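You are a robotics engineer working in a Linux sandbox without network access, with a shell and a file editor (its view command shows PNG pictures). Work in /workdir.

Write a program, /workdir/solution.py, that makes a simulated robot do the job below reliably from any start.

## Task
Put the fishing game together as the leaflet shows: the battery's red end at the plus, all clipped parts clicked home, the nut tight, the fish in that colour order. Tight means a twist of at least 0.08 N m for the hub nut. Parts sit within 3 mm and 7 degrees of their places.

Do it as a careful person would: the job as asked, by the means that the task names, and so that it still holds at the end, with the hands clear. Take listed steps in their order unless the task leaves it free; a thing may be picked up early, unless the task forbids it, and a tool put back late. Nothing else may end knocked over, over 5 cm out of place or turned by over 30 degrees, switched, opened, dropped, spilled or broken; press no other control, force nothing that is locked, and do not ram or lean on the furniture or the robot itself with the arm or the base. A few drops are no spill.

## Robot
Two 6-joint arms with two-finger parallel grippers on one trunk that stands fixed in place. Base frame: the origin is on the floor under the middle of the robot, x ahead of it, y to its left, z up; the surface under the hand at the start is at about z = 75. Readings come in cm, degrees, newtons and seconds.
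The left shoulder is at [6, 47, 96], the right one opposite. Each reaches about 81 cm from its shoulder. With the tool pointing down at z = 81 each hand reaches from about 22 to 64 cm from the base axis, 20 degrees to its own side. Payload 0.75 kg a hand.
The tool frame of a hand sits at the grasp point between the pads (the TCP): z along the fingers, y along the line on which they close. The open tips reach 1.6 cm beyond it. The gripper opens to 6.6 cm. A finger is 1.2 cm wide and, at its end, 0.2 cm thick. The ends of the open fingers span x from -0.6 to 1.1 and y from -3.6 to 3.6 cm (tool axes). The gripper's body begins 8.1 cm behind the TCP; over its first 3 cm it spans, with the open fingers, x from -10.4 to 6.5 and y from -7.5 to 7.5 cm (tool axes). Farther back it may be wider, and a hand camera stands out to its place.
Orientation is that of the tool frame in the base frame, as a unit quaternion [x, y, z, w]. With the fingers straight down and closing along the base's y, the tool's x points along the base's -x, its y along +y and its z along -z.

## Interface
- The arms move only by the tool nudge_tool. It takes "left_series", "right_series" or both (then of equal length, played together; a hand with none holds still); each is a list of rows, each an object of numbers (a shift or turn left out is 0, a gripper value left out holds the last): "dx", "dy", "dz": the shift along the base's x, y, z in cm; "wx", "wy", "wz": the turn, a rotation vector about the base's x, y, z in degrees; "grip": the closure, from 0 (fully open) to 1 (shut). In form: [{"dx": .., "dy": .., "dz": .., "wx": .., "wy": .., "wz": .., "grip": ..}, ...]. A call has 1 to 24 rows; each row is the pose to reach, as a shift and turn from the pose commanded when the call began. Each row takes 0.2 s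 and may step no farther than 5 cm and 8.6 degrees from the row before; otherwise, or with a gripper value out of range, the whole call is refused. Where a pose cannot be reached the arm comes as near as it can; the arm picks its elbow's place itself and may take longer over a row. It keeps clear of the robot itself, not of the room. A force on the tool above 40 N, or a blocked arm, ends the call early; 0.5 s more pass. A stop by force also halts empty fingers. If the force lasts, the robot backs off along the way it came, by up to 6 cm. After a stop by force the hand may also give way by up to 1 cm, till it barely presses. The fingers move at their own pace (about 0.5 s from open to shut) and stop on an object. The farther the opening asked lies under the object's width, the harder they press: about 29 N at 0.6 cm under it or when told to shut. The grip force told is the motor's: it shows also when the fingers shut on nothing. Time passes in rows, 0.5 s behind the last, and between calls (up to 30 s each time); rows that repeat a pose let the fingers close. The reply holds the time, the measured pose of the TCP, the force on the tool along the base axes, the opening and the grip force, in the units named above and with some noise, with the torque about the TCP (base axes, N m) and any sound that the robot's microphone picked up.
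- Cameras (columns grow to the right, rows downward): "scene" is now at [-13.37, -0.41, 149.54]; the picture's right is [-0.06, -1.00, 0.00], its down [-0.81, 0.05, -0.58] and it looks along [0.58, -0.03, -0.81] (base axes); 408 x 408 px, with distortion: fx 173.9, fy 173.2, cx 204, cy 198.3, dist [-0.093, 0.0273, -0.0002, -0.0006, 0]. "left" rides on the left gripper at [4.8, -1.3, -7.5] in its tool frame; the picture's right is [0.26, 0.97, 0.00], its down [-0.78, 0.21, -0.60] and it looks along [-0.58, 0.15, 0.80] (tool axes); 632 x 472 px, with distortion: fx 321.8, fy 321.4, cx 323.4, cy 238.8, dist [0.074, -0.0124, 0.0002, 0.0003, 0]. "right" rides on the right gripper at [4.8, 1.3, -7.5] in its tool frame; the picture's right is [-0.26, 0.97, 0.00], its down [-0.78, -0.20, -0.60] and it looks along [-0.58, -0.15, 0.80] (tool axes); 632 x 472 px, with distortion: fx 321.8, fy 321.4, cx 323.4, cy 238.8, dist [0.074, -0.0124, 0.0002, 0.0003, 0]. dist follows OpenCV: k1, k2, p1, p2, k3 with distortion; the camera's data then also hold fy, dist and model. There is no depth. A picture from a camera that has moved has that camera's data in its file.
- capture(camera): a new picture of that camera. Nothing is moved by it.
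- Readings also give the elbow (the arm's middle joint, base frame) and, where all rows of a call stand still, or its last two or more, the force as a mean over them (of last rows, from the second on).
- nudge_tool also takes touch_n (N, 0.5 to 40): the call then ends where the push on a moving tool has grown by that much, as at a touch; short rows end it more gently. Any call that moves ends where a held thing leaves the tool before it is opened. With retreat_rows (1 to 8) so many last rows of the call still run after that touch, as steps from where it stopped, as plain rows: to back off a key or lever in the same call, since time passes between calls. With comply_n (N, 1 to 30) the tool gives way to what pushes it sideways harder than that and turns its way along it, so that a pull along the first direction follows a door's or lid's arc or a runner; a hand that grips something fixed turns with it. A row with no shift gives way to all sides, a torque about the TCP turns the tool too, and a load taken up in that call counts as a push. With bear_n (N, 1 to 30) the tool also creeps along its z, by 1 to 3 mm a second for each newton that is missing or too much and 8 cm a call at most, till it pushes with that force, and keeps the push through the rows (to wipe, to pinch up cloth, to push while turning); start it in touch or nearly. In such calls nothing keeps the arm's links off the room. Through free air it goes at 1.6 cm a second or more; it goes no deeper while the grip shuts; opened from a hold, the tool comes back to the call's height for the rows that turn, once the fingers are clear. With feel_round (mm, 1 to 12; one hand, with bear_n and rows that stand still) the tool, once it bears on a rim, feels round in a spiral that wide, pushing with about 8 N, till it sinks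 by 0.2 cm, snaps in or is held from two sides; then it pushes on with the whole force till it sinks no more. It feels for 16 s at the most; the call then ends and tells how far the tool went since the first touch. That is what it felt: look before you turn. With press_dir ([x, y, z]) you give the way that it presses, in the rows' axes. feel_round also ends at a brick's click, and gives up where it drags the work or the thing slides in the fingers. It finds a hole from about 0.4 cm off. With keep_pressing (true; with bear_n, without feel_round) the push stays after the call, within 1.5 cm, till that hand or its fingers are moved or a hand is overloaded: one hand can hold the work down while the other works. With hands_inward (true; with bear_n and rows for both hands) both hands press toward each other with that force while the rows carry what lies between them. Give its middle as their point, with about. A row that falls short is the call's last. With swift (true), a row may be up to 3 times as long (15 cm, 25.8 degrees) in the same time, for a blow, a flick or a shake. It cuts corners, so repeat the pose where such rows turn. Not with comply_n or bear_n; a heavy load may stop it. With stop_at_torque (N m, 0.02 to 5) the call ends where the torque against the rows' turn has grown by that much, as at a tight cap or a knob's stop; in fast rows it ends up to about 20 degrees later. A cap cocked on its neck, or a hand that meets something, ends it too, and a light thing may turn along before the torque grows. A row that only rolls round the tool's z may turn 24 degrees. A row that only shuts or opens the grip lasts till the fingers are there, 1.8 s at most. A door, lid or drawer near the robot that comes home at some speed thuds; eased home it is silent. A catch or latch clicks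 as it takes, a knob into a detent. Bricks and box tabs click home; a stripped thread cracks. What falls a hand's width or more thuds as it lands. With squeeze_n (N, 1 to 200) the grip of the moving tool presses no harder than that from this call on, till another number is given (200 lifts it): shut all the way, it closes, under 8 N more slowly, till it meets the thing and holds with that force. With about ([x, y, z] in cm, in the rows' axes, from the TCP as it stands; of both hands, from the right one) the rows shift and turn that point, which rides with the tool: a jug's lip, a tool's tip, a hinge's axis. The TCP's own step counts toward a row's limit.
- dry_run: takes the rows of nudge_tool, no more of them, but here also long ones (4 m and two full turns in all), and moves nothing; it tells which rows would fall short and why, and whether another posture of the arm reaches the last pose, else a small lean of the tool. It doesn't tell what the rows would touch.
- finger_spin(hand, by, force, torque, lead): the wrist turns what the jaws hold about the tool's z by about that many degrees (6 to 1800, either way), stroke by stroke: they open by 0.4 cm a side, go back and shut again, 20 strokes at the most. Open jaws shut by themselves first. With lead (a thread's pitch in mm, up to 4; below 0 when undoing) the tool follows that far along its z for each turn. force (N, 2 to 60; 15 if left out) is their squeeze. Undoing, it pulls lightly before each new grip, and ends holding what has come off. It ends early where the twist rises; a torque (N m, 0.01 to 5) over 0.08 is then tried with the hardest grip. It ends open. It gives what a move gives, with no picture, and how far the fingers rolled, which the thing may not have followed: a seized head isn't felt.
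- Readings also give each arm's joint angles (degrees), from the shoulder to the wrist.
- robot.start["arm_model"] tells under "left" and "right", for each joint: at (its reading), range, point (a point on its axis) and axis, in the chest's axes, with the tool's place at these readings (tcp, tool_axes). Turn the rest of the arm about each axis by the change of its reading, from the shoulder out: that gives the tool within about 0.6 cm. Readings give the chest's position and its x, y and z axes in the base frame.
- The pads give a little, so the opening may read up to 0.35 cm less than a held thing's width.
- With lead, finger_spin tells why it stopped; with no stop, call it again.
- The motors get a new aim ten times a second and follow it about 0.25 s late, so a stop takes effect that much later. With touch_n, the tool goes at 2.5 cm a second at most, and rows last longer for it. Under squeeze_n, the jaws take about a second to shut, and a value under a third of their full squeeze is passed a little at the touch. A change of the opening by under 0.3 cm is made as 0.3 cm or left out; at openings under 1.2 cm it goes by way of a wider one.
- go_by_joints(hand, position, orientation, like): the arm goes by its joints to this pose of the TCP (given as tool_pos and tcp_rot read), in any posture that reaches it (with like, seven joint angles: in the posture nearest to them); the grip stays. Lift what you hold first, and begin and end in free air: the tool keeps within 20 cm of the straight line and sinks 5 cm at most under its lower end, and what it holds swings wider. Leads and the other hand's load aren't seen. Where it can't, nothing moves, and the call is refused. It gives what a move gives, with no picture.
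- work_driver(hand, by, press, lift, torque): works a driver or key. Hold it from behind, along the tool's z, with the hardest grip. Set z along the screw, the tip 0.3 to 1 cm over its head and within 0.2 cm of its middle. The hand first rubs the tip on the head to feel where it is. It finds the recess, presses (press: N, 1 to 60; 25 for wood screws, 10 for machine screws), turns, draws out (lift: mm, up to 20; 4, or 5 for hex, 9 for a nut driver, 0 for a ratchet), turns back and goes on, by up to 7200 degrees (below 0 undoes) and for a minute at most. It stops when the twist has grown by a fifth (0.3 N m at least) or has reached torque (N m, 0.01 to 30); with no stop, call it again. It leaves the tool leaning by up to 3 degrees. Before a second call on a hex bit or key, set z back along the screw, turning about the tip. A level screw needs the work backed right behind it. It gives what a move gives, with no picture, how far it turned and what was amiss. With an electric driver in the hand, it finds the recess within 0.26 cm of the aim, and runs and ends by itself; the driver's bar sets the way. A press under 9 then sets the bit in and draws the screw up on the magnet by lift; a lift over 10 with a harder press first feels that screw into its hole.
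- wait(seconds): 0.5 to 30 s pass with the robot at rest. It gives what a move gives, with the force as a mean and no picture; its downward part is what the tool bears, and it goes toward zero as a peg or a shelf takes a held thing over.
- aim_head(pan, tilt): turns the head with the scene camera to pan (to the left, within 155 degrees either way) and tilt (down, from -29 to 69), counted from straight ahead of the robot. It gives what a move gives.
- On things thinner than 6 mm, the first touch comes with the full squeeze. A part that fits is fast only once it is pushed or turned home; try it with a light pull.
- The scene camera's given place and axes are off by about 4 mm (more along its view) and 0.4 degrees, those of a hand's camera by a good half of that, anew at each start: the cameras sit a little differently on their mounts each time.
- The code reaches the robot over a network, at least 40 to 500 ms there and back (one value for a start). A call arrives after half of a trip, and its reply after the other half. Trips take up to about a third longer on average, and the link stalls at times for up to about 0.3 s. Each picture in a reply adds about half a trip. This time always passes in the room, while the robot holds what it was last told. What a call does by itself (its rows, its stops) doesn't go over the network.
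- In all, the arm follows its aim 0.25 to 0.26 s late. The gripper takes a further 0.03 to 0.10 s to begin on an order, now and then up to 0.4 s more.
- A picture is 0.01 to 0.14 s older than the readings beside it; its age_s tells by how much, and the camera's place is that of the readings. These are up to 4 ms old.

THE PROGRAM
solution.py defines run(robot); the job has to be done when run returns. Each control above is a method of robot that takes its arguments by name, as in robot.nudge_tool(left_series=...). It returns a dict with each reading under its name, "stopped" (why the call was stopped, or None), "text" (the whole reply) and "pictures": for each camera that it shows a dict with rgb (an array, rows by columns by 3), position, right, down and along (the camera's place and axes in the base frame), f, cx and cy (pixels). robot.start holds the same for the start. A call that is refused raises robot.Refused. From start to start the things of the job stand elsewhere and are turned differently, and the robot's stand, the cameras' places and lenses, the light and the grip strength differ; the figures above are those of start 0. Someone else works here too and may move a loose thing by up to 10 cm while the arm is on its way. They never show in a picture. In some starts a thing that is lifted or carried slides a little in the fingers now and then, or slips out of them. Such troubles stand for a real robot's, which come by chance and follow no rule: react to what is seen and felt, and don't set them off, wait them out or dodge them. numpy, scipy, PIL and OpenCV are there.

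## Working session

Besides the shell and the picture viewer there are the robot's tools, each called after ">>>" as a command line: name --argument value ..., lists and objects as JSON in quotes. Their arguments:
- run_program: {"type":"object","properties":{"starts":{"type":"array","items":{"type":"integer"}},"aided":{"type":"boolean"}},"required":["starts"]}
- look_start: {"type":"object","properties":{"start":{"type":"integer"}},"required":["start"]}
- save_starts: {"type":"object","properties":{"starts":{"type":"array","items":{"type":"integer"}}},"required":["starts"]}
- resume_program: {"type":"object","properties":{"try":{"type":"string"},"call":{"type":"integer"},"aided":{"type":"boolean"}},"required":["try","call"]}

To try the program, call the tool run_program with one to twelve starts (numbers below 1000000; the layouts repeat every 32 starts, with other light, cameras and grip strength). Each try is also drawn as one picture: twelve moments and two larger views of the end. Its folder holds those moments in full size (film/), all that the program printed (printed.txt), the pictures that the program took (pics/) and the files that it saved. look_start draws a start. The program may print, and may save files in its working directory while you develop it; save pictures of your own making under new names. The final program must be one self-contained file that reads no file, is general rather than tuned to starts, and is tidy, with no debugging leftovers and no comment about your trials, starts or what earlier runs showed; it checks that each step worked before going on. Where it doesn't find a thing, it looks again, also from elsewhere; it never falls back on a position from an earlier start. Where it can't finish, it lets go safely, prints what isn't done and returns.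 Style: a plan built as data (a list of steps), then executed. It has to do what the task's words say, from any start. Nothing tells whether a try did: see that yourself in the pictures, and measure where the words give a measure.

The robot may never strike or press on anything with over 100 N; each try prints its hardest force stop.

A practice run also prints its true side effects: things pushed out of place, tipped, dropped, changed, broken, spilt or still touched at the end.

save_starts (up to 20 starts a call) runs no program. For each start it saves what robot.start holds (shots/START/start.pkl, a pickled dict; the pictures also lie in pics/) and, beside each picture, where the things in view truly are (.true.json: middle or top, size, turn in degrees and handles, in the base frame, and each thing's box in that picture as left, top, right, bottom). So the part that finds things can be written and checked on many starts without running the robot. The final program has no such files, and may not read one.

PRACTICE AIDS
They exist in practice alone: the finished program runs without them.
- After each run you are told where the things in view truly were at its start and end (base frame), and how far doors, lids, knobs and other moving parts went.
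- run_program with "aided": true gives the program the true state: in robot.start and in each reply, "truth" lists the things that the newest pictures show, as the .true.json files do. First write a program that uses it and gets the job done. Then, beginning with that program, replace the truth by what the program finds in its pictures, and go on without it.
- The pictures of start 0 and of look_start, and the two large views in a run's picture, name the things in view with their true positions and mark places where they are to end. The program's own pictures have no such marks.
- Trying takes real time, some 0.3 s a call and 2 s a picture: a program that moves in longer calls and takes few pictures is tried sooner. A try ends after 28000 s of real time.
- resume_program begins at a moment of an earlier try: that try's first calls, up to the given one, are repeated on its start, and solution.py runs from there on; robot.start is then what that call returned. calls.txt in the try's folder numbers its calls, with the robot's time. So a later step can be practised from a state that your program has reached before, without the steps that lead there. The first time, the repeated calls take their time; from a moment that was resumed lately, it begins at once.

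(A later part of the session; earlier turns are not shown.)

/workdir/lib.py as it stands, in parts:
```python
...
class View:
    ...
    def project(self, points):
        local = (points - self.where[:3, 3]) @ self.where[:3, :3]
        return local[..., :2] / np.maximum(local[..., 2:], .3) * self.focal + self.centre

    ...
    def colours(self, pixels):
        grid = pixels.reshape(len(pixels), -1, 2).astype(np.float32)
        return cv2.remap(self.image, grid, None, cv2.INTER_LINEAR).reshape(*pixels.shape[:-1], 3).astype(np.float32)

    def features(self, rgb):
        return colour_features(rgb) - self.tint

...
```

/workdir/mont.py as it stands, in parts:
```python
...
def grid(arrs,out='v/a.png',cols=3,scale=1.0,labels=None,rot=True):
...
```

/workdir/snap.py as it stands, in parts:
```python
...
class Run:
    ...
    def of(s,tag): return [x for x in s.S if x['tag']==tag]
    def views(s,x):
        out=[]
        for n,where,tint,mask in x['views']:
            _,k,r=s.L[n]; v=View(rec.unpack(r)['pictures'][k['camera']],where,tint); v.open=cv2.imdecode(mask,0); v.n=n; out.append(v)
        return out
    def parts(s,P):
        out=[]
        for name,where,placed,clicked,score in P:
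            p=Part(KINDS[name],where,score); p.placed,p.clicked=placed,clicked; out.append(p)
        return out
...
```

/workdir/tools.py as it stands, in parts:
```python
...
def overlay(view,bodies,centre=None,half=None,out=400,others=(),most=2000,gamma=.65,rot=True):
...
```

>>> run_program --starts '[72,80,77,84,66,69,82,78,83,85]' --aided true

```text
start 72: the program ran to its end; ended at 1312 s after 753 calls; force stops 0; side effects: none; picture: runs/035_start72/film.png
truly, at the start (base frame, cm): pond turntable middle [55.3, 30.5, 77.8], turned -90.0 degrees; yellow fish middle [53.5, -14.0, 78.1], turned -90.0 degrees; red fish middle [48.9, -24.5, 78.1], turned 156.0 degrees; white fish middle [53.5, -19.6, 78.1], turned -90.0 degrees; red fish middle [62.3, -14.0, 78.1], turned -90.0 degrees; game battery middle [41.3, 30.0, 77.6], turned -90.0 degrees; geared motor middle [37.8, -3.4, 77.5], turned -98.0 degrees; drive cog middle [46.2, 41.8, 75.6], turned 172.0 degrees; motor housing middle [52.8, -32.3, 76.7], turned -165.0 degrees; hub nut middle [36.6, 21.2, 77.1], turned 27.0 degrees; fishing rod middle [41.3, -20.0, 77.5], turned -90.0 degrees; fishing rod middle [37.7, -20.0, 77.5], turned -90.0 degrees; game base middle [51.3, 5.0, 79.5], turned -90.0 degrees; fishing game job board middle [50.5, 5.0, 76.3], turned -90.0 degrees
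truly, at the end (base frame, cm): pond turntable middle [51.2, 8.7, 80.0], turned -129.0 degrees; red fish middle [56.4, 11.8, 80.6], turned -36.0 degrees; yellow fish middle [53.2, 14.3, 80.6], turned 14.0 degrees; white fish middle [49.1, 14.3, 80.6], turned -22.0 degrees; red fish middle [51.3, 2.8, 80.6], turned 36.0 degrees; yellow fish middle [55.2, 4.1, 80.6], turned 175.0 degrees; white fish middle [57.2, 7.7, 80.6], turned -119.0 degrees; red fish middle [46.0, 11.6, 80.6], turned -135.0 degrees; yellow fish middle [45.4, 7.7, 80.6], turned 22.0 degrees; white fish middle [47.4, 4.0, 80.6], turned -131.0 degrees; geared motor middle [51.3, -1.8, 78.4], turned -91.0 degrees; drive cog middle [51.3, -0.4, 79.4], turned -135.0 degrees; motor housing middle [51.3, -3.8, 79.4], turned -90.0 degrees; hub nut middle [51.3, 8.8, 82.1], turned -120.0 degrees; fishing rod middle [42.1, 3.9, 79.6], turned -90.0 degrees; fishing rod middle [60.5, 4.0, 79.6], turned -90.0 degrees
truly, parts that move: test button slides from 0 (shut) to 3 (open) mm: -0 at the start, -0 to -0 on the way, -0 at the end; drive stick turns from 0 (shut) to 25 (open) degrees: -0 at the start, -0 to -0 on the way, -0 at the end; rear wheels turns from 0 (shut) to 360 (open) degrees: 0 at the start, 0 to 0 on the way, 0 at the end
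The fishing game is put together.

start 80: the program ran to its end; ended at 1432 s after 751 calls; force stops 0; side effects: none; picture: runs/035_start80/film.png
truly, at the start (base frame, cm): pond turntable middle [50.3, 25.5, 77.8], turned -90.0 degrees; red fish middle [52.9, -24.6, 78.1], turned -90.0 degrees; yellow fish middle [48.5, -19.0, 78.1], turned -90.0 degrees; white fish middle [57.3, -24.6, 78.1], turned -90.0 degrees; red fish middle [48.5, -30.2, 78.1], turned -90.0 degrees; yellow fish middle [52.5, -32.8, 78.1], turned -98.0 degrees; white fish middle [48.5, -24.6, 78.1], turned -90.0 degrees; red fish middle [57.3, -19.0, 78.1], turned -90.0 degrees; yellow fish middle [59.7, -32.7, 78.1], turned 136.0 degrees; white fish middle [52.9, -19.0, 78.1], turned -90.0 degrees; game battery middle [36.3, 25.0, 77.6], turned -90.0 degrees; geared motor middle [32.6, 6.3, 77.5], turned 88.0 degrees; drive cog middle [33.8, 28.8, 77.0], turned 162.0 degrees; motor housing middle [44.0, -37.0, 76.9], turned -6.0 degrees; hub nut middle [30.0, 20.9, 76.3], turned 87.0 degrees; fishing rod middle [36.3, -25.0, 77.5], turned -90.0 degrees
truly, at the end (base frame, cm): pond turntable middle [46.3, 3.8, 80.0], turned -90.0 degrees; red fish middle [46.3, -2.1, 80.6], turned -116.0 degrees; yellow fish middle [50.1, -0.8, 80.6], turned -72.0 degrees; white fish middle [52.3, 2.8, 80.6], turned -140.0 degrees; red fish middle [51.5, 6.8, 80.6], turned -38.0 degrees; yellow fish middle [40.5, 2.8, 80.6], turned 145.0 degrees; white fish middle [44.3, 9.6, 80.6], turned -179.0 degrees; red fish middle [41.2, 6.9, 80.6], turned -152.0 degrees; yellow fish middle [48.4, 9.4, 80.6], turned -160.0 degrees; white fish middle [42.5, -0.8, 80.6], turned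 -177.0 degrees; geared motor middle [46.3, -6.7, 78.5], turned -90.0 degrees; drive cog middle [46.3, -5.3, 79.5], turned 174.0 degrees; motor housing middle [46.3, -8.7, 79.4], turned -90.0 degrees; hub nut middle [46.3, 3.8, 82.1], turned -68.0 degrees; fishing rod middle [37.1, -0.9, 79.6], turned -90.0 degrees; fishing rod middle [55.5, -1.0, 79.6], turned -90.0 degrees
The fishing game is put together.

start 77: the program ran to its end; ended at 1357 s after 771 calls; force stops 0; side effects: none; picture: runs/035_start77/film.png
truly, at the start (base frame, cm): pond turntable middle [47.3, 44.6, 77.8], turned -1.0 degrees; red fish middle [47.9, -14.6, 78.1], turned -90.0 degrees; yellow fish middle [43.5, -9.0, 78.1], turned -90.0 degrees; white fish middle [54.9, -14.2, 78.1], turned -130.0 degrees; red fish middle [43.5, -20.2, 78.1], turned -90.0 degrees; yellow fish middle [47.9, -20.2, 78.1], turned -90.0 degrees; white fish middle [43.5, -14.6, 78.1], turned -90.0 degrees; red fish middle [52.3, -9.0, 78.1], turned -90.0 degrees; yellow fish middle [57.7, -24.3, 76.7], turned -80.0 degrees; white fish middle [47.9, -9.0, 78.1], turned -90.0 degrees; game battery middle [31.3, 35.0, 77.6], turned -90.0 degrees; geared motor middle [33.5, -27.5, 76.1], turned -17.0 degrees; drive cog middle [36.6, 49.8, 75.6], turned -74.0 degrees; motor housing middle [37.5, -19.0, 77.4], turned -90.0 degrees; hub nut middle [32.4, 27.1, 77.1], turned 60.0 degrees; fishing rod middle [31.3, -15.0, 77.5], turned -90.0 degrees
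truly, at the end (base frame, cm): pond turntable middle [41.3, 13.8, 80.0], turned -11.0 degrees; red fish middle [41.2, 7.9, 80.6], turned -159.0 degrees; yellow fish middle [45.2, 9.1, 80.6], turned -133.0 degrees; white fish middle [37.4, 9.3, 80.6], turned -162.0 degrees; red fish middle [46.5, 16.8, 80.6], turned -125.0 degrees; yellow fish middle [35.5, 12.8, 80.6], turned -180.0 degrees; white fish middle [47.1, 12.7, 80.6], turned -172.0 degrees; red fish middle [36.2, 16.8, 80.6], turned -92.0 degrees; yellow fish middle [43.5, 19.4, 80.6], turned 173.0 degrees; white fish middle [39.2, 19.5, 80.6], turned 147.0 degrees; drive cog middle [41.3, 4.6, 79.4], turned 36.0 degrees; motor housing middle [41.3, 1.2, 79.4], turned -90.0 degrees; hub nut middle [41.3, 13.8, 82.1], turned 61.0 degrees; fishing rod middle [50.5, 8.9, 79.6], turned -90.0 degrees; fishing rod middle [32.1, 9.0, 79.6], turned -90.0 degrees
the housing sits badly in the fingers; trying again
the left arm stopped in row 4 (left hand): the held thing left the tool; the commanded pose is now the measured one; trying again
The fishing game is put together.

start 84: the program ran to its end; ended at 1202 s after 688 calls; force stops 0; side effects: none; picture: runs/035_start84/film.png
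truly, at the start (base frame, cm): pond turntable middle [45.3, 30.5, 77.8], turned -90.0 degrees; red fish middle [47.9, -19.6, 78.1], turned -90.0 degrees; yellow fish middle [43.5, -14.0, 78.1], turned -90.0 degrees; white fish middle [52.3, -19.6, 78.1], turned -90.0 degrees; red fish middle [43.5, -25.2, 78.1], turned -90.0 degrees; yellow fish middle [47.9, -25.2, 78.1], turned -90.0 degrees; white fish middle [43.5, -19.6, 78.1], turned -90.0 degrees; red fish middle [52.3, -14.0, 78.1], turned -90.0 degrees; yellow fish middle [52.3, -25.2, 78.1], turned -90.0 degrees; white fish middle [47.9, -14.0, 78.1], turned -90.0 degrees; game battery middle [31.3, 30.0, 77.6], turned -90.0 degrees; geared motor middle [37.7, -14.0, 77.7], turned -90.0 degrees; drive cog middle [45.7, 43.8, 75.8], turned -173.0 degrees; motor housing middle [37.5, -24.0, 77.4], turned -90.0 degrees; hub nut middle [26.5, 19.8, 77.1], turned -105.0 degrees; fishing rod middle [31.3, -20.0, 77.5], turned -90.0 degrees
truly, at the end (base frame, cm): pond turntable middle [41.4, 8.9, 80.0], turned -89.0 degrees; red fish middle [46.6, 11.9, 80.6], turned 10.0 degrees; yellow fish middle [43.3, 14.5, 80.6], turned -112.0 degrees; white fish middle [37.6, 4.3, 80.6], turned -164.0 degrees; red fish middle [36.2, 11.8, 80.6], turned -30.0 degrees; yellow fish middle [35.5, 7.8, 80.6], turned 121.0 degrees; white fish middle [47.2, 7.8, 80.6], turned -25.0 degrees; red fish middle [41.5, 2.9, 80.6], turned -154.0 degrees; yellow fish middle [45.3, 4.3, 80.6], turned -120.0 degrees; white fish middle [39.1, 14.5, 80.6], turned 162.0 degrees; drive cog middle [41.3, -0.3, 79.4], turned 22.0 degrees; motor housing middle [41.3, -3.7, 79.4], turned -90.0 degrees; hub nut middle [41.3, 8.8, 82.1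], turned 149.0 degrees; fishing rod middle [32.1, 4.0, 79.6], turned -90.0 degrees; fishing rod middle [50.5, 4.0, 79.6], turned -90.0 degrees
The fishing game is put together.

start 66: the program ran to its end; ended at 1870 s after 1085 calls; force stops 0; side effects: none; picture: runs/035_start66/film.png
truly, at the start (base frame, cm): pond turntable middle [55.3, 20.5, 77.8], turned -90.0 degrees; red fish middle [57.9, -29.6, 78.1], turned -90.0 degrees; yellow fish middle [53.5, -24.0, 78.1], turned -90.0 degrees; white fish middle [62.3, -29.6, 78.1], turned -90.0 degrees; red fish middle [53.5, -35.2, 78.1], turned -90.0 degrees; yellow fish middle [57.9, -35.2, 78.1], turned -90.0 degrees; white fish middle [53.5, -29.6, 78.1], turned -90.0 degrees; red fish middle [68.0, -24.3, 76.2], turned -98.0 degrees; yellow fish middle [68.2, -38.8, 76.7], turned -179.0 degrees; white fish middle [57.9, -24.0, 78.1], turned -90.0 degrees; game battery middle [41.3, 20.0, 77.6], turned -90.0 degrees; geared motor middle [38.0, -16.5, 77.5], turned 65.0 degrees; drive cog middle [40.2, 35.7, 75.6], turned 23.0 degrees; motor housing middle [47.5, -34.0, 77.4], turned -90.0 degrees; hub nut middle [43.3, 13.4, 77.1], turned -150.0 degrees; fishing rod middle [41.3, -30.0, 77.5], turned -90.0 degrees
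truly, at the end (base frame, cm): pond turntable middle [51.3, -1.2, 80.0], turned -91.0 degrees; red fish middle [51.3, -7.2, 80.6], turned -124.0 degrees; yellow fish middle [55.2, -5.9, 80.6], turned -117.0 degrees; white fish middle [47.3, -5.6, 80.6], turned -47.0 degrees; red fish middle [56.5, 1.7, 80.6], turned 44.0 degrees; yellow fish middle [53.6, 4.4, 80.6], turned 2.0 degrees; white fish middle [57.3, -2.3, 80.6], turned 47.0 degrees; red fish middle [46.2, 1.9, 80.6], turned -60.0 degrees; yellow fish middle [45.4, -2.0, 80.6], turned 152.0 degrees; white fish middle [49.4, 4.5, 80.6], turned -102.0 degrees; motor housing middle [51.3, -13.8, 79.4], turned -90.0 degrees; fishing rod middle [60.5, -6.0, 79.6], turned -90.0 degrees; fishing rod middle [42.1, -6.0, 79.6], turned -90.0 degrees
truly, parts that move: rear wheels turns from 0 (shut) to 360 (open) degrees: 0 at the start, 0 to 0 on the way, 0 at the end; drive stick turns from 0 (shut) to 25 (open) degrees: -0 at the start, -0 to -0 on the way, -0 at the end; front wheels turns from 0 (shut) to 360 (open) degrees: 0 at the start, 0 to 0 on the way, 0 at the end
the white fish is not where it should be; looking for it
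the white fish is not where it should be; looking for it
the white fish is not where it should be; looking for it
Stopped: some parts are not seen at their places. Not done: white fish (set_in)

start 69: the program ran to its end; ended at 1255 s after 732 calls; force stops 0; side effects: none; picture: runs/035_start69/film.png
truly, at the start (base frame, cm): pond turntable middle [50.3, 30.5, 77.8], turned -90.0 degrees; red fish middle [52.9, -19.6, 78.1], turned -90.0 degrees; yellow fish middle [47.3, -11.5, 78.1], turned -153.0 degrees; white fish middle [57.3, -19.6, 78.1], turned -90.0 degrees; red fish middle [48.5, -25.2, 78.1], turned -90.0 degrees; yellow fish middle [52.9, -25.2, 78.1], turned -90.0 degrees; white fish middle [48.5, -19.6, 78.1], turned -90.0 degrees; red fish middle [62.5, -12.6, 76.2], turned 27.0 degrees; yellow fish middle [62.4, -28.5, 76.7], turned -104.0 degrees; white fish middle [52.9, -14.0, 78.1], turned -90.0 degrees; game battery middle [36.3, 30.0, 77.6], turned -90.0 degrees; geared motor middle [42.7, -14.0, 77.7], turned -90.0 degrees; motor housing middle [42.5, -24.0, 77.4], turned -90.0 degrees; hub nut middle [30.1, 16.1, 76.3], turned 156.0 degrees; fishing rod middle [36.3, -20.0, 77.5], turned -90.0 degrees; fishing rod middle [32.7, -20.0, 77.5], turned -90.0 degrees
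truly, at the end (base frame, cm): pond turntable middle [46.4, 8.8, 80.0], turned -88.0 degrees; red fish middle [46.6, 2.9, 80.6], turned 14.0 degrees; yellow fish middle [50.4, 4.4, 80.6], turned 169.0 degrees; white fish middle [44.1, 14.5, 80.6], turned 158.0 degrees; red fish middle [51.4, 11.9, 80.6], turned 10.0 degrees; yellow fish middle [48.3, 14.5, 80.6], turned 161.0 degrees; white fish middle [52.2, 7.9, 80.6], turned -78.0 degrees; red fish middle [41.0, 11.6, 80.6], turned 118.0 degrees; yellow fish middle [40.4, 7.6, 80.6], turned -80.0 degrees; white fish middle [42.6, 4.0, 80.6], turned -16.0 degrees; drive cog middle [46.3, -0.3, 79.4], turned -6.0 degrees; motor housing middle [46.3, -3.8, 79.4], turned -90.0 degrees; hub nut middle [46.3, 8.8, 82.1], turned -15.0 degrees; fishing rod middle [37.1, 4.0, 79.6], turned -90.0 degrees; fishing rod middle [55.5, 4.0, 79.6], turned -90.0 degrees
The fishing game is put together.

start 82: the program ran to its end; ended at 1451 s after 690 calls; force stops 0; side effects: none; picture: runs/035_start82/film.png
truly, at the start (base frame, cm): pond turntable middle [40.3, 30.5, 77.8], turned -90.0 degrees; red fish middle [42.9, -19.6, 78.1], turned -90.0 degrees; yellow fish middle [38.5, -14.0, 78.1], turned -90.0 degrees; white fish middle [47.3, -19.6, 78.1], turned -90.0 degrees; red fish middle [38.5, -25.2, 78.1], turned -90.0 degrees; yellow fish middle [42.9, -25.2, 78.1], turned -90.0 degrees; white fish middle [38.5, -19.6, 78.1], turned -90.0 degrees; red fish middle [47.3, -14.0, 78.1], turned -90.0 degrees; yellow fish middle [59.7, -25.1, 76.2], turned -85.0 degrees; white fish middle [42.9, -14.0, 78.1], turned -90.0 degrees; game battery middle [26.3, 30.0, 77.6], turned -90.0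 degrees; geared motor middle [31.3, -15.1, 77.5], turned -106.0 degrees; drive cog middle [29.3, 35.1, 77.0], turned -11.0 degrees; motor housing middle [32.5, -24.0, 77.4], turned -90.0 degrees; hub nut middle [22.4, 16.4, 77.1], turned 105.0 degrees; fishing rod middle [26.3, -20.0, 77.5], turned -90.0 degrees
truly, at the end (base frame, cm): pond turntable middle [36.3, 8.8, 80.0], turned -90.0 degrees; red fish middle [36.2, 2.8, 80.6], turned 88.0 degrees; yellow fish middle [38.4, 14.5, 80.6], turned 6.0 degrees; white fish middle [34.3, 14.5, 80.6], turned 70.0 degrees; red fish middle [41.5, 11.9, 80.6], turned -109.0 degrees; yellow fish middle [40.2, 4.3, 80.6], turned 53.0 degrees; white fish middle [42.2, 7.7, 80.6], turned -16.0 degrees; red fish middle [31.1, 11.8, 80.6], turned 158.0 degrees; yellow fish middle [30.4, 7.7, 80.6], turned 131.0 degrees; white fish middle [32.5, 4.3, 80.6], turned -162.0 degrees; drive cog middle [36.3, -0.4, 79.4], turned -160.0 degrees; motor housing middle [36.3, -3.8, 79.4], turned -90.0 degrees; hub nut middle [36.3, 8.8, 82.1], turned -17.0 degrees; fishing rod middle [45.5, 4.0, 79.6], turned -90.0 degrees; fishing rod middle [27.1, 3.9, 79.6], turned -90.0 degrees
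the red fish does not go in; trying again
The fishing game is put together.

start 78: the program ran to its end; ended at 1526 s after 717 calls; force stops 0; side effects: none; picture: runs/035_start78/film.png
truly, at the start (base frame, cm): pond turntable middle [50.3, 25.5, 77.8], turned -90.0 degrees; red fish middle [52.9, -24.6, 78.1], turned -90.0 degrees; yellow fish middle [48.5, -19.0, 78.1], turned -90.0 degrees; white fish middle [57.3, -24.6, 78.1], turned -90.0 degrees; red fish middle [48.5, -30.2, 78.1], turned -90.0 degrees; yellow fish middle [52.9, -30.2, 78.1], turned -90.0 degrees; white fish middle [48.5, -24.6, 78.1], turned -90.0 degrees; red fish middle [57.3, -19.0, 78.1], turned -90.0 degrees; yellow fish middle [61.7, -31.4, 76.7], turned 177.0 degrees; white fish middle [52.9, -19.0, 78.1], turned -90.0 degrees; game battery middle [36.3, 25.0, 77.6], turned -90.0 degrees; geared motor middle [40.3, -19.5, 77.5], turned -86.0 degrees; drive cog middle [36.4, 34.2, 77.0], turned 82.0 degrees; motor housing middle [42.5, -29.0, 77.4], turned -90.0 degrees; hub nut middle [37.1, 21.4, 77.1], turned -21.0 degrees; fishing rod middle [36.3, -25.0, 77.5], turned -90.0 degrees
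truly, at the end (base frame, cm): pond turntable middle [46.3, 3.8, 80.0], turned -90.0 degrees; red fish middle [51.5, 6.8, 80.6], turned -55.0 degrees; yellow fish middle [50.2, -0.9, 80.6], turned 137.0 degrees; white fish middle [44.3, 9.4, 80.6], turned -136.0 degrees; red fish middle [46.2, -2.2, 80.6], turned -133.0 degrees; yellow fish middle [48.3, 9.4, 80.6], turned -166.0 degrees; white fish middle [52.2, 2.7, 80.6], turned -120.0 degrees; red fish middle [41.2, 6.8, 80.6], turned -149.0 degrees; yellow fish middle [40.4, 2.7, 80.6], turned -165.0 degrees; white fish middle [42.4, -0.7, 80.6], turned -175.0 degrees; geared motor middle [46.3, -6.8, 78.4], turned -90.0 degrees; drive cog middle [46.3, -5.4, 79.4], turned 152.0 degrees; motor housing middle [46.3, -8.8, 79.4], turned -90.0 degrees; hub nut middle [46.3, 3.8, 82.1], turned 110.0 degrees; fishing rod middle [37.1, -1.0, 79.6], turned -90.0 degrees; fishing rod middle [55.5, -1.1, 79.6], turned -90.0 degrees
The fishing game is put together.

start 83: the program ran to its end; ended at 1169 s after 675 calls; force stops 0; side effects: none; picture: runs/035_start83/film.png
truly, at the start (base frame, cm): pond turntable middle [50.3, 25.5, 77.8], turned -90.0 degrees; red fish middle [52.9, -24.6, 78.1], turned -90.0 degrees; yellow fish middle [48.5, -19.0, 78.1], turned -90.0 degrees; white fish middle [57.3, -24.6, 78.1], turned -90.0 degrees; red fish middle [48.5, -30.2, 78.1], turned -90.0 degrees; yellow fish middle [52.9, -30.2, 78.1], turned -90.0 degrees; white fish middle [48.5, -24.6, 78.1], turned -90.0 degrees; red fish middle [57.3, -19.0, 78.1], turned -90.0 degrees; yellow fish middle [61.5, -31.7, 76.7], turned 109.0 degrees; white fish middle [52.9, -19.0, 78.1], turned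 -90.0 degrees; game battery middle [36.3, 25.0, 77.6], turned -90.0 degrees; geared motor middle [31.4, -2.3, 77.5], turned 138.0 degrees; drive cog middle [37.8, 28.3, 77.0], turned -12.0 degrees; motor housing middle [42.5, -29.0, 77.4], turned -90.0 degrees; hub nut middle [31.6, 16.2, 77.1], turned 127.0 degrees; fishing rod middle [36.3, -25.0, 77.5], turned -90.0 degrees
truly, at the end (base frame, cm): pond turntable middle [46.3, 3.8, 80.0], turned -91.0 degrees; red fish middle [46.3, -2.2, 80.6], turned -87.0 degrees; yellow fish middle [48.4, 9.4, 80.6], turned 176.0 degrees; white fish middle [52.2, 2.7, 80.6], turned -145.0 degrees; red fish middle [51.4, 6.8, 80.6], turned -2.0 degrees; yellow fish middle [40.4, 2.9, 80.6], turned -101.0 degrees; white fish middle [42.3, -0.7, 80.6], turned 64.0 degrees; red fish middle [41.0, 6.9, 80.6], turned -135.0 degrees; yellow fish middle [50.2, -0.9, 80.6], turned 28.0 degrees; white fish middle [44.2, 9.6, 80.6], turned -140.0 degrees; geared motor middle [46.3, -6.8, 78.4], turned -90.0 degrees; drive cog middle [46.3, -5.3, 79.4], turned 60.0 degrees; motor housing middle [46.3, -8.7, 79.4], turned -90.0 degrees; hub nut middle [46.3, 3.8, 82.1], turned 132.0 degrees; fishing rod middle [37.1, -1.0, 79.6], turned -90.0 degrees; fishing rod middle [55.5, -1.0, 79.6], turned -90.0 degrees
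The fishing game is put together.

start 85: the program ran to its end; ended at 1346 s after 745 calls; force stops 0; side effects: none; picture: runs/035_start85/film.png
truly, at the start (base frame, cm): pond turntable middle [50.3, 25.5, 77.8], turned -90.0 degrees; red fish middle [52.9, -24.6, 78.1], turned -90.0 degrees; yellow fish middle [46.4, -16.8, 78.1], turned 152.0 degrees; white fish middle [57.3, -24.6, 78.1], turned -90.0 degrees; red fish middle [48.5, -30.2, 78.1], turned -90.0 degrees; yellow fish middle [52.9, -30.2, 78.1], turned -90.0 degrees; white fish middle [48.5, -24.6, 78.1], turned -90.0 degrees; red fish middle [57.3, -19.0, 78.1], turned -90.0 degrees; yellow fish middle [63.8, -33.0, 76.7], turned 60.0 degrees; white fish middle [52.9, -19.0, 78.1], turned -90.0 degrees; game battery middle [36.3, 25.0, 77.6], turned -90.0 degrees; geared motor middle [33.0, -12.3, 77.5], turned 79.0 degrees; drive cog middle [31.9, 31.9, 77.0], turned -142.0 degrees; motor housing middle [42.5, -29.0, 77.4], turned -90.0 degrees; hub nut middle [32.4, 17.5, 77.1], turned 123.0 degrees; fishing rod middle [36.3, -25.0, 77.5], turned -90.0 degrees
truly, at the end (base frame, cm): pond turntable middle [46.3, 3.8, 80.0], turned -90.0 degrees; red fish middle [51.5, 6.9, 80.6], turned 53.0 degrees; yellow fish middle [50.1, -0.7, 80.6], turned -88.0 degrees; white fish middle [44.2, 9.5, 80.6], turned -157.0 degrees; red fish middle [46.2, -2.2, 80.6], turned 170.0 degrees; yellow fish middle [48.3, 9.4, 80.6], turned -38.0 degrees; white fish middle [52.2, 2.7, 80.6], turned -112.0 degrees; red fish middle [41.1, 6.8, 80.6], turned -114.0 degrees; yellow fish middle [40.5, 2.9, 80.6], turned 87.0 degrees; white fish middle [42.5, -0.8, 80.6], turned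 -151.0 degrees; geared motor middle [46.3, -6.8, 78.4], turned -90.0 degrees; drive cog middle [46.3, -5.3, 79.4], turned -75.0 degrees; motor housing middle [46.3, -8.8, 79.4], turned -90.0 degrees; hub nut middle [46.3, 3.8, 82.1], turned 110.0 degrees; fishing rod middle [37.1, -1.0, 79.6], turned -90.0 degrees; fishing rod middle [55.5, -1.0, 79.6], turned -90.0 degrees
the nut is not where it should be; trying again
The fishing game is put together.
```

```bash
cd /workdir; python3 sm.py 035; grep -n "TROUBLE review" runs/035_start66/log.txt; tail -75 runs/035_start66/log.txt | cut -c1-200
```

```text
035_start66 survey 244.1 END 1870.0 legs 24 yaw -1.5 nut [('2166', '-0.03'), ('2190', '0.3')] | Stopped: some parts are not seen at their places. Not done: white fish
     [238] review the white fish is not where it should be
     [260] review the white fish is not where it should be
     [275] review the white fish is not where it should be
     CRASH END 1870.0
035_start69 survey 209.2 END 1255.1 legs 22 yaw 2.4 nut [('2256', '-0.06'), ('2280', '0.23')] | The fishing game is put together.
035_start72 survey 193.8 END 1311.7 legs 24 yaw 1.1 nut [('2220', '-0.07'), ('2244', '0.23')] | The fishing game is put together.
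     [78] nut grip missed
     [80] nut grip missed
     [81] nut grip missed
035_start77 survey 231.8 END 1356.8 legs 25 yaw 0.2 nut [('2196', '-0.18'), ('2220', '0.2')] | The fishing game is put together.
     [44] the housing sits badly in the fingers
     [59] STOP stopped in row 4 (left hand): the held thing left the tool; the commanded pose is now
     [60] the left arm stopped in row 4 (left hand): the held thing left the tool; the commanded pose is now the measured one
035_start78 survey 223.1 END 1525.2 legs 21 yaw -1.0 nut [('2166', '-0.02'), ('2190', '0.24')] | The fishing game is put together.
035_start80 survey 217.3 END 1431.5 legs 21 yaw -0.9 nut [('2220', '0.16'), ('2244', '0.2')] | The fishing game is put together.
035_start82 survey 217.1 END 1450.4 legs 20 yaw -0.1 nut [('2166', '-0.12'), ('2190', '0.16')] | The fishing game is put together.
     [99] the red fish does not go in
     red fish: 3 taps
     red fish: 3 taps
035_start83 survey 197.1 END 1168.9 legs 21 yaw -0.7 nut [('2178', '-0.1'), ('2202', '0.2')] | The fishing game is put together.
035_start84 survey 203.1 END 1202.1 legs 21 yaw 1.0 nut [('2178', '-0.09'), ('2202', '0.17')] | The fishing game is put together.
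     cog: thumb
035_start85 survey 197.8 END 1345.7 legs 23 yaw -0.2 nut [('2178', '0.16'), ('2202', '0.11')] | The fishing game is put together.
     motor: 3 taps
     [71] the nut is not where it should be
238:TROUBLE review the white fish is not where it should be
260:TROUBLE review the white fish is not where it should be
275:TROUBLE review the white fish is not where it should be
  in hand 0.65 0.67 [-0.03 -0.01 -0.01  1.56 -2.74  0.32] base 0.65 [ 0.01 -0.01] [-4.03 -0.91  8.66] #82 true [-4.1, -0.8, 8.6] t0
  turntable 0.44 [0.06 3.79 4.95] 0.6
  TAP [0. 0.] rim 1.2 (-0.07 -0.01 0.71) [-6.0, -4.7, 2.2]
  turntable 0.4 [0.08 3.75 4.93] -1.7
  refit white fish 0.65 0.64 0.92 [ 0.03 -0.03  0.09] [-3.96 -0.71  5.69] 1 #83 true [-4.0, -0.7, 5.6] t0
===== rod 0 1305.1 1154.8
leg rod right cost 0.1 1.5 tilt 10 None
  refit rod 0.79 0.79 0.94 [ 0.07 -0.01 -0.01] [ -9.9  -25.02   2.52] 1 #84 true [-10.0, -25.0, 2.5] t0
  at part [-0.06 -0.08 -0.06] width 1.07
  in hand 0.54 0.61 [-0.02  0.03 -0.02  0.23 -4.19 -0.28] base 0.36 [-0.06  0.  ] [ 9.18 -0.68  6.1 ] #85 true [9.1, -0.7, 5.8] t17
  TAP [0. 0.] rim 0.1 (0.08 0.01 0.03) [-10.6, -6.5, 6.2]
  PRESS 13 [ 0.07 -0.01  0.  ] True [6.5, 3.1, 17.7]
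===== rod 0 1329.0 1154.8
leg rod right cost 0.0 0.0 tilt 0 None
  refit rod 0.64 0.64 0.94 [ 0.07  0.07 -0.01] [-13.5  -24.96   2.53] 0 #86 true [-13.6, -25.0, 2.5] t0
  off part [-0.19 -0.15 -0.12] [0.6, 0.7, 2.1]
  off part [-0.2  -0.16 -0.2 ] [-0.1, 0.4, 3.5]
  at part [-0.1   0.01 -0.16] width 1.07
  in hand 0.62 0.62 [-0.04  0.02 -0.16  0.09  1.84  0.22] base 0.7 [0.14 0.11] [-9.38 -1.07  6.66] #87 true [9.2, -1.0, 4.6] t15
  TAP [0. 0.] rim 0.1 (0.03 0.03 0.11) [-9.0, -7.7, 9.6]
  PRESS 13 [0.01 0.05 0.08] True [1.9, 3.2, 18.5]
  turntable 0.35 [0.05 3.74 4.95] -1.2
  refit red fish 0.6 0.6 0.87 [ 0.06 -0.13  0.14] [-0.07 -2.32  5.74] 2 #88 true [0.0, -2.2, 5.6] t0
  refit white fish 0.43 0.43 0.62 [ 0.02 -0.11  0.04] [-1.91  9.37  5.64] 2 #89 true [-1.9, 9.5, 5.6] t0
  refit white fish 0.63 0.63 0.86 [-0.09 -0.03  0.12] [-4.04 -0.75  5.72] 0 #90 true [-4.0, -0.6, 5.6] t0
  refit white fish 0.24 0.23 0.18 [ 0.14 -0.02  0.07] [6.02 2.62 5.67] 0 #91 true [6.0, 2.7, 5.6] t0
TROUBLE review the white fish is not where it should be
  refit red fish 0.55 0.56 0.93 [-0.08 -0.12  0.05] [5.18 6.58 5.65] 1 #92 true [5.2, 6.7, 5.6] t0
  refit yellow fish 0.58 0.58 0.79 [ 0.03 -0.02  0.1 ] [-5.89  2.86  5.7 ] 0 #93 true [-5.9, 3.0, 5.6] t0
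  refit yellow fish 0.54 0.54 0.61 [ 0.03 -0.15  0.13] [ 3.79 -1.02  5.73] 1 #94 true [3.9, -0.9, 5.6] t0
  refit yellow fish 0.48 0.48 0.46 [ 0.07 -0.09  0.09] [2.24 9.3  5.69] 1 #95 true [2.3, 9.4, 5.6] t0
  refit red fish 0.6 0.6 0.86 [ 0.07 -0.13  0.08] [-5.06  6.78  5.68] 1 #96 true [-5.1, 6.9, 5.6] t0
  missing ['white fish']
closer white fish [6.  2.6 5.6] 0.4 3 [('white fish', [6.0, 2.6, 5.6], 0.4), ('white fish', [0.1, 3.7, 6.2], 0.27), ('white fish', [6.0, 2.6, 5.6], 0.43)]
closer white fish [15.7 19.2  3. ] 0.2 3 []
  stock white fish [5.97 2.65 5.65] 1 0.43
  missing []
===== white fish 0 1517.4 1525.2
  turntable 0.4 [0.02 3.73 4.94] -1.2
  refit red fish 0.63 0.63 0.88 [ 0.09 -0.11  0.09] [-0.04 -2.3   5.69] 1 #103 true [0.0, -2.2, 5.6] t0
  refit white fish 0.44 0.44 0.61 [-0.02 -0.09  0.01] [-1.95  9.39  5.61] 2 #104 true [-1.9, 9.5, 5.6] t0
  refit white fish 0.69 0.69 0.87 [-0.08 -0.01  0.08] [-4.04 -0.72  5.68] 0 #105 true [-4.0, -0.6, 5.6] t0
  refit red fish 0.6 0.61 0.93 [-0.06 -0.1   0.03] [5.2  6.59 5.63] 0 #106 true [5.2, 6.7, 5.6] t0
  refit yellow fish 0.64 0.64 0.78 [ 0.04 -0.02  0.06] [-5.89  2.87  5.66] 1 #107 true [-5.9, 3.0, 5.6] t0
  refit yellow fish 0.58 0.57 0.63 [ 0.07 -0.11  0.08] [ 3.83 -0.99  5.68] 0 #108 true [3.9, -0.9, 5.6] t0
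  refit yellow fish 0.52 0.52 0.49 [ 0.08 -0.06  0.03] [2.26 9.33 5.63] 0 #109 true [2.3, 9.4, 5.6] t0
  refit red fish 0.66 0.66 0.85 [ 0.08 -0.1   0.05] [-5.05  6.81  5.65] 1 #110 true [-5.1, 6.9, 5.6] t0
  refit white fish 0.24 0.24 0.14 [ 0.14 -0.01  0.05] [6.03 2.62 5.65] 0 #111 true [6.0, 2.7, 5.6] t0
TROUBLE review the white fish is not where it should be
  missing ['white fish']
closer white fish [6.  2.6 5.7] 0.44 3 [('white fish', [5.9, 2.6, 5.7], 0.43), ('white fish', [-0.0, 3.9, 6.1], 0.28), ('white fish', [5.9, 2.6, 5.7], 0.45)]
  missing []
===== white fish 0 1680.5 1671.9
  turntable 0.4 [0.05 3.71 4.96] -1.5
  refit red fish 0.64 0.64 0.88 [ 0.11 -0.12  0.11] [-0.05 -2.32  5.71] 2 #115 true [0.0, -2.2, 5.6] t0
  refit white fish 0.44 0.44 0.63 [-0.04 -0.14  0.06] [-1.95  9.35  5.66] 2 #116 true [-1.9, 9.5, 5.6] t0
  refit white fish 0.69 0.69 0.86 [-0.06 -0.04  0.11] [-4.04 -0.74  5.71] 0 #117 true [-4.0, -0.6, 5.6] t0
  refit red fish 0.53 0.53 0.92 [-0.07 -0.09  0.05] [5.2  6.58 5.65] 1 #118 true [5.2, 6.7, 5.6] t0
  refit yellow fish 0.62 0.62 0.79 [ 0.04 -0.05  0.11] [-5.89  2.86  5.71] 0 #119 true [-5.9, 3.0, 5.6] t0
  refit yellow fish 0.55 0.55 0.6 [ 0.05 -0.12  0.11] [ 3.79 -1.01  5.71] 1 #120 true [3.9, -0.9, 5.6] t0
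  refit yellow fish 0.47 0.48 0.47 [ 0.09 -0.06  0.02] [2.29 9.32 5.62] 0 #121 true [2.3, 9.4, 5.6] t0
  refit red fish 0.63 0.64 0.86 [ 0.06 -0.15  0.08] [-5.05  6.79  5.68] 1 #122 true [-5.1, 6.9, 5.6] t0
  refit white fish 0.24 0.24 0.21 [ 0.16 -0.01  0.05] [6.04 2.59 5.65] 1 #123 true [6.0, 2.7, 5.6] t0
TROUBLE review the white fish is not where it should be
closer white fish [0.  5.1 6.1] 0.15 3 [('white fish', [5.9, 2.7, 5.8], 0.21)]
  missing ['white fish']
closer white fish [6.  2.6 5.7] 0.41 3 [('white fish', [6.0, 2.6, 5.6], 0.44), ('white fish', [0.0, 4.0, 6.1], 0.28), ('white fish', [6.0, 2.6, 5.6], 0.44)]
closer white fish [15.7 31.5  2.9] 0.18 3 []
  stock white fish [5.98 2.61 5.63] 1 0.44
  missing []
Traceback (most recent call last):
  File "/workdir/lib.py", line 1957, in run
    raise Lost('some parts are not seen at their places')
lib.Lost: some parts are not seen at their places
END 1870.0
```

```bash
cd /workdir && cat > t43.py <<'EOF'
from snap import *
R=Run('035_start66'); X=[x for x in R.of('refit') if len(x['views'])==3]
x=X[3]; V=R.views(x); P=R.parts(x['parts']); p=P[x['part']]; print(p.kind.name,p.place)
ims=[overlay(v,[(p.kind.shape,p.where)],p.place,4,300) for v in V]+[cv2.resize(v.image,(400,300))[:,50:350] for v in V]
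grid(ims,'/workdir/v/t43.png',3)
for v in V:
    px=v.project(p.place+[[0,0,1.7],[.9,0,1.78],[-.9,0,1.78],[0,.9,1.78],[0,-.9,1.78]]); print(v.colours(px).round(), v.features(v.colours(px)).round(2), v.tint)
EOF
python3 t43.py
```

```text
white fish [5.886 2.636 5.6  ]
[[ 39.  37.  33.]
 [ 38.  35.  32.]
 [ 42.  39.  35.]
 [252. 252. 252.]
 [ 33.  32.  29.]] [[ 0.02 -0.07  3.79]
 [ 0.04 -0.05  3.76]
 [ 0.04 -0.07  3.84]
 [-0.03  0.02  5.56]
 [-0.   -0.06  3.67]] [ 0.025 -0.021  0.   ]
[[28. 29. 25.]
 [27. 27. 23.]
 [33. 31. 30.]
 [36. 33. 31.]
 [35. 34. 34.]] [[-0.05 -0.09  3.56]
 [-0.03 -0.1   3.51]
 [ 0.02 -0.    3.67]
 [ 0.05 -0.03  3.72]
 [-0.    0.02  3.75]] [ 0.025 -0.021  0.   ]
[[46. 45. 45.]
 [44. 45. 44.]
 [50. 50. 50.]
 [34. 32. 27.]
 [46. 46. 42.]] [[-0.01  0.02  3.98]
 [-0.04  0.    3.96]
 [-0.03  0.02  4.06]
 [ 0.02 -0.11  3.66]
 [-0.03 -0.06  3.96]] [ 0.025 -0.021  0.   ]
```

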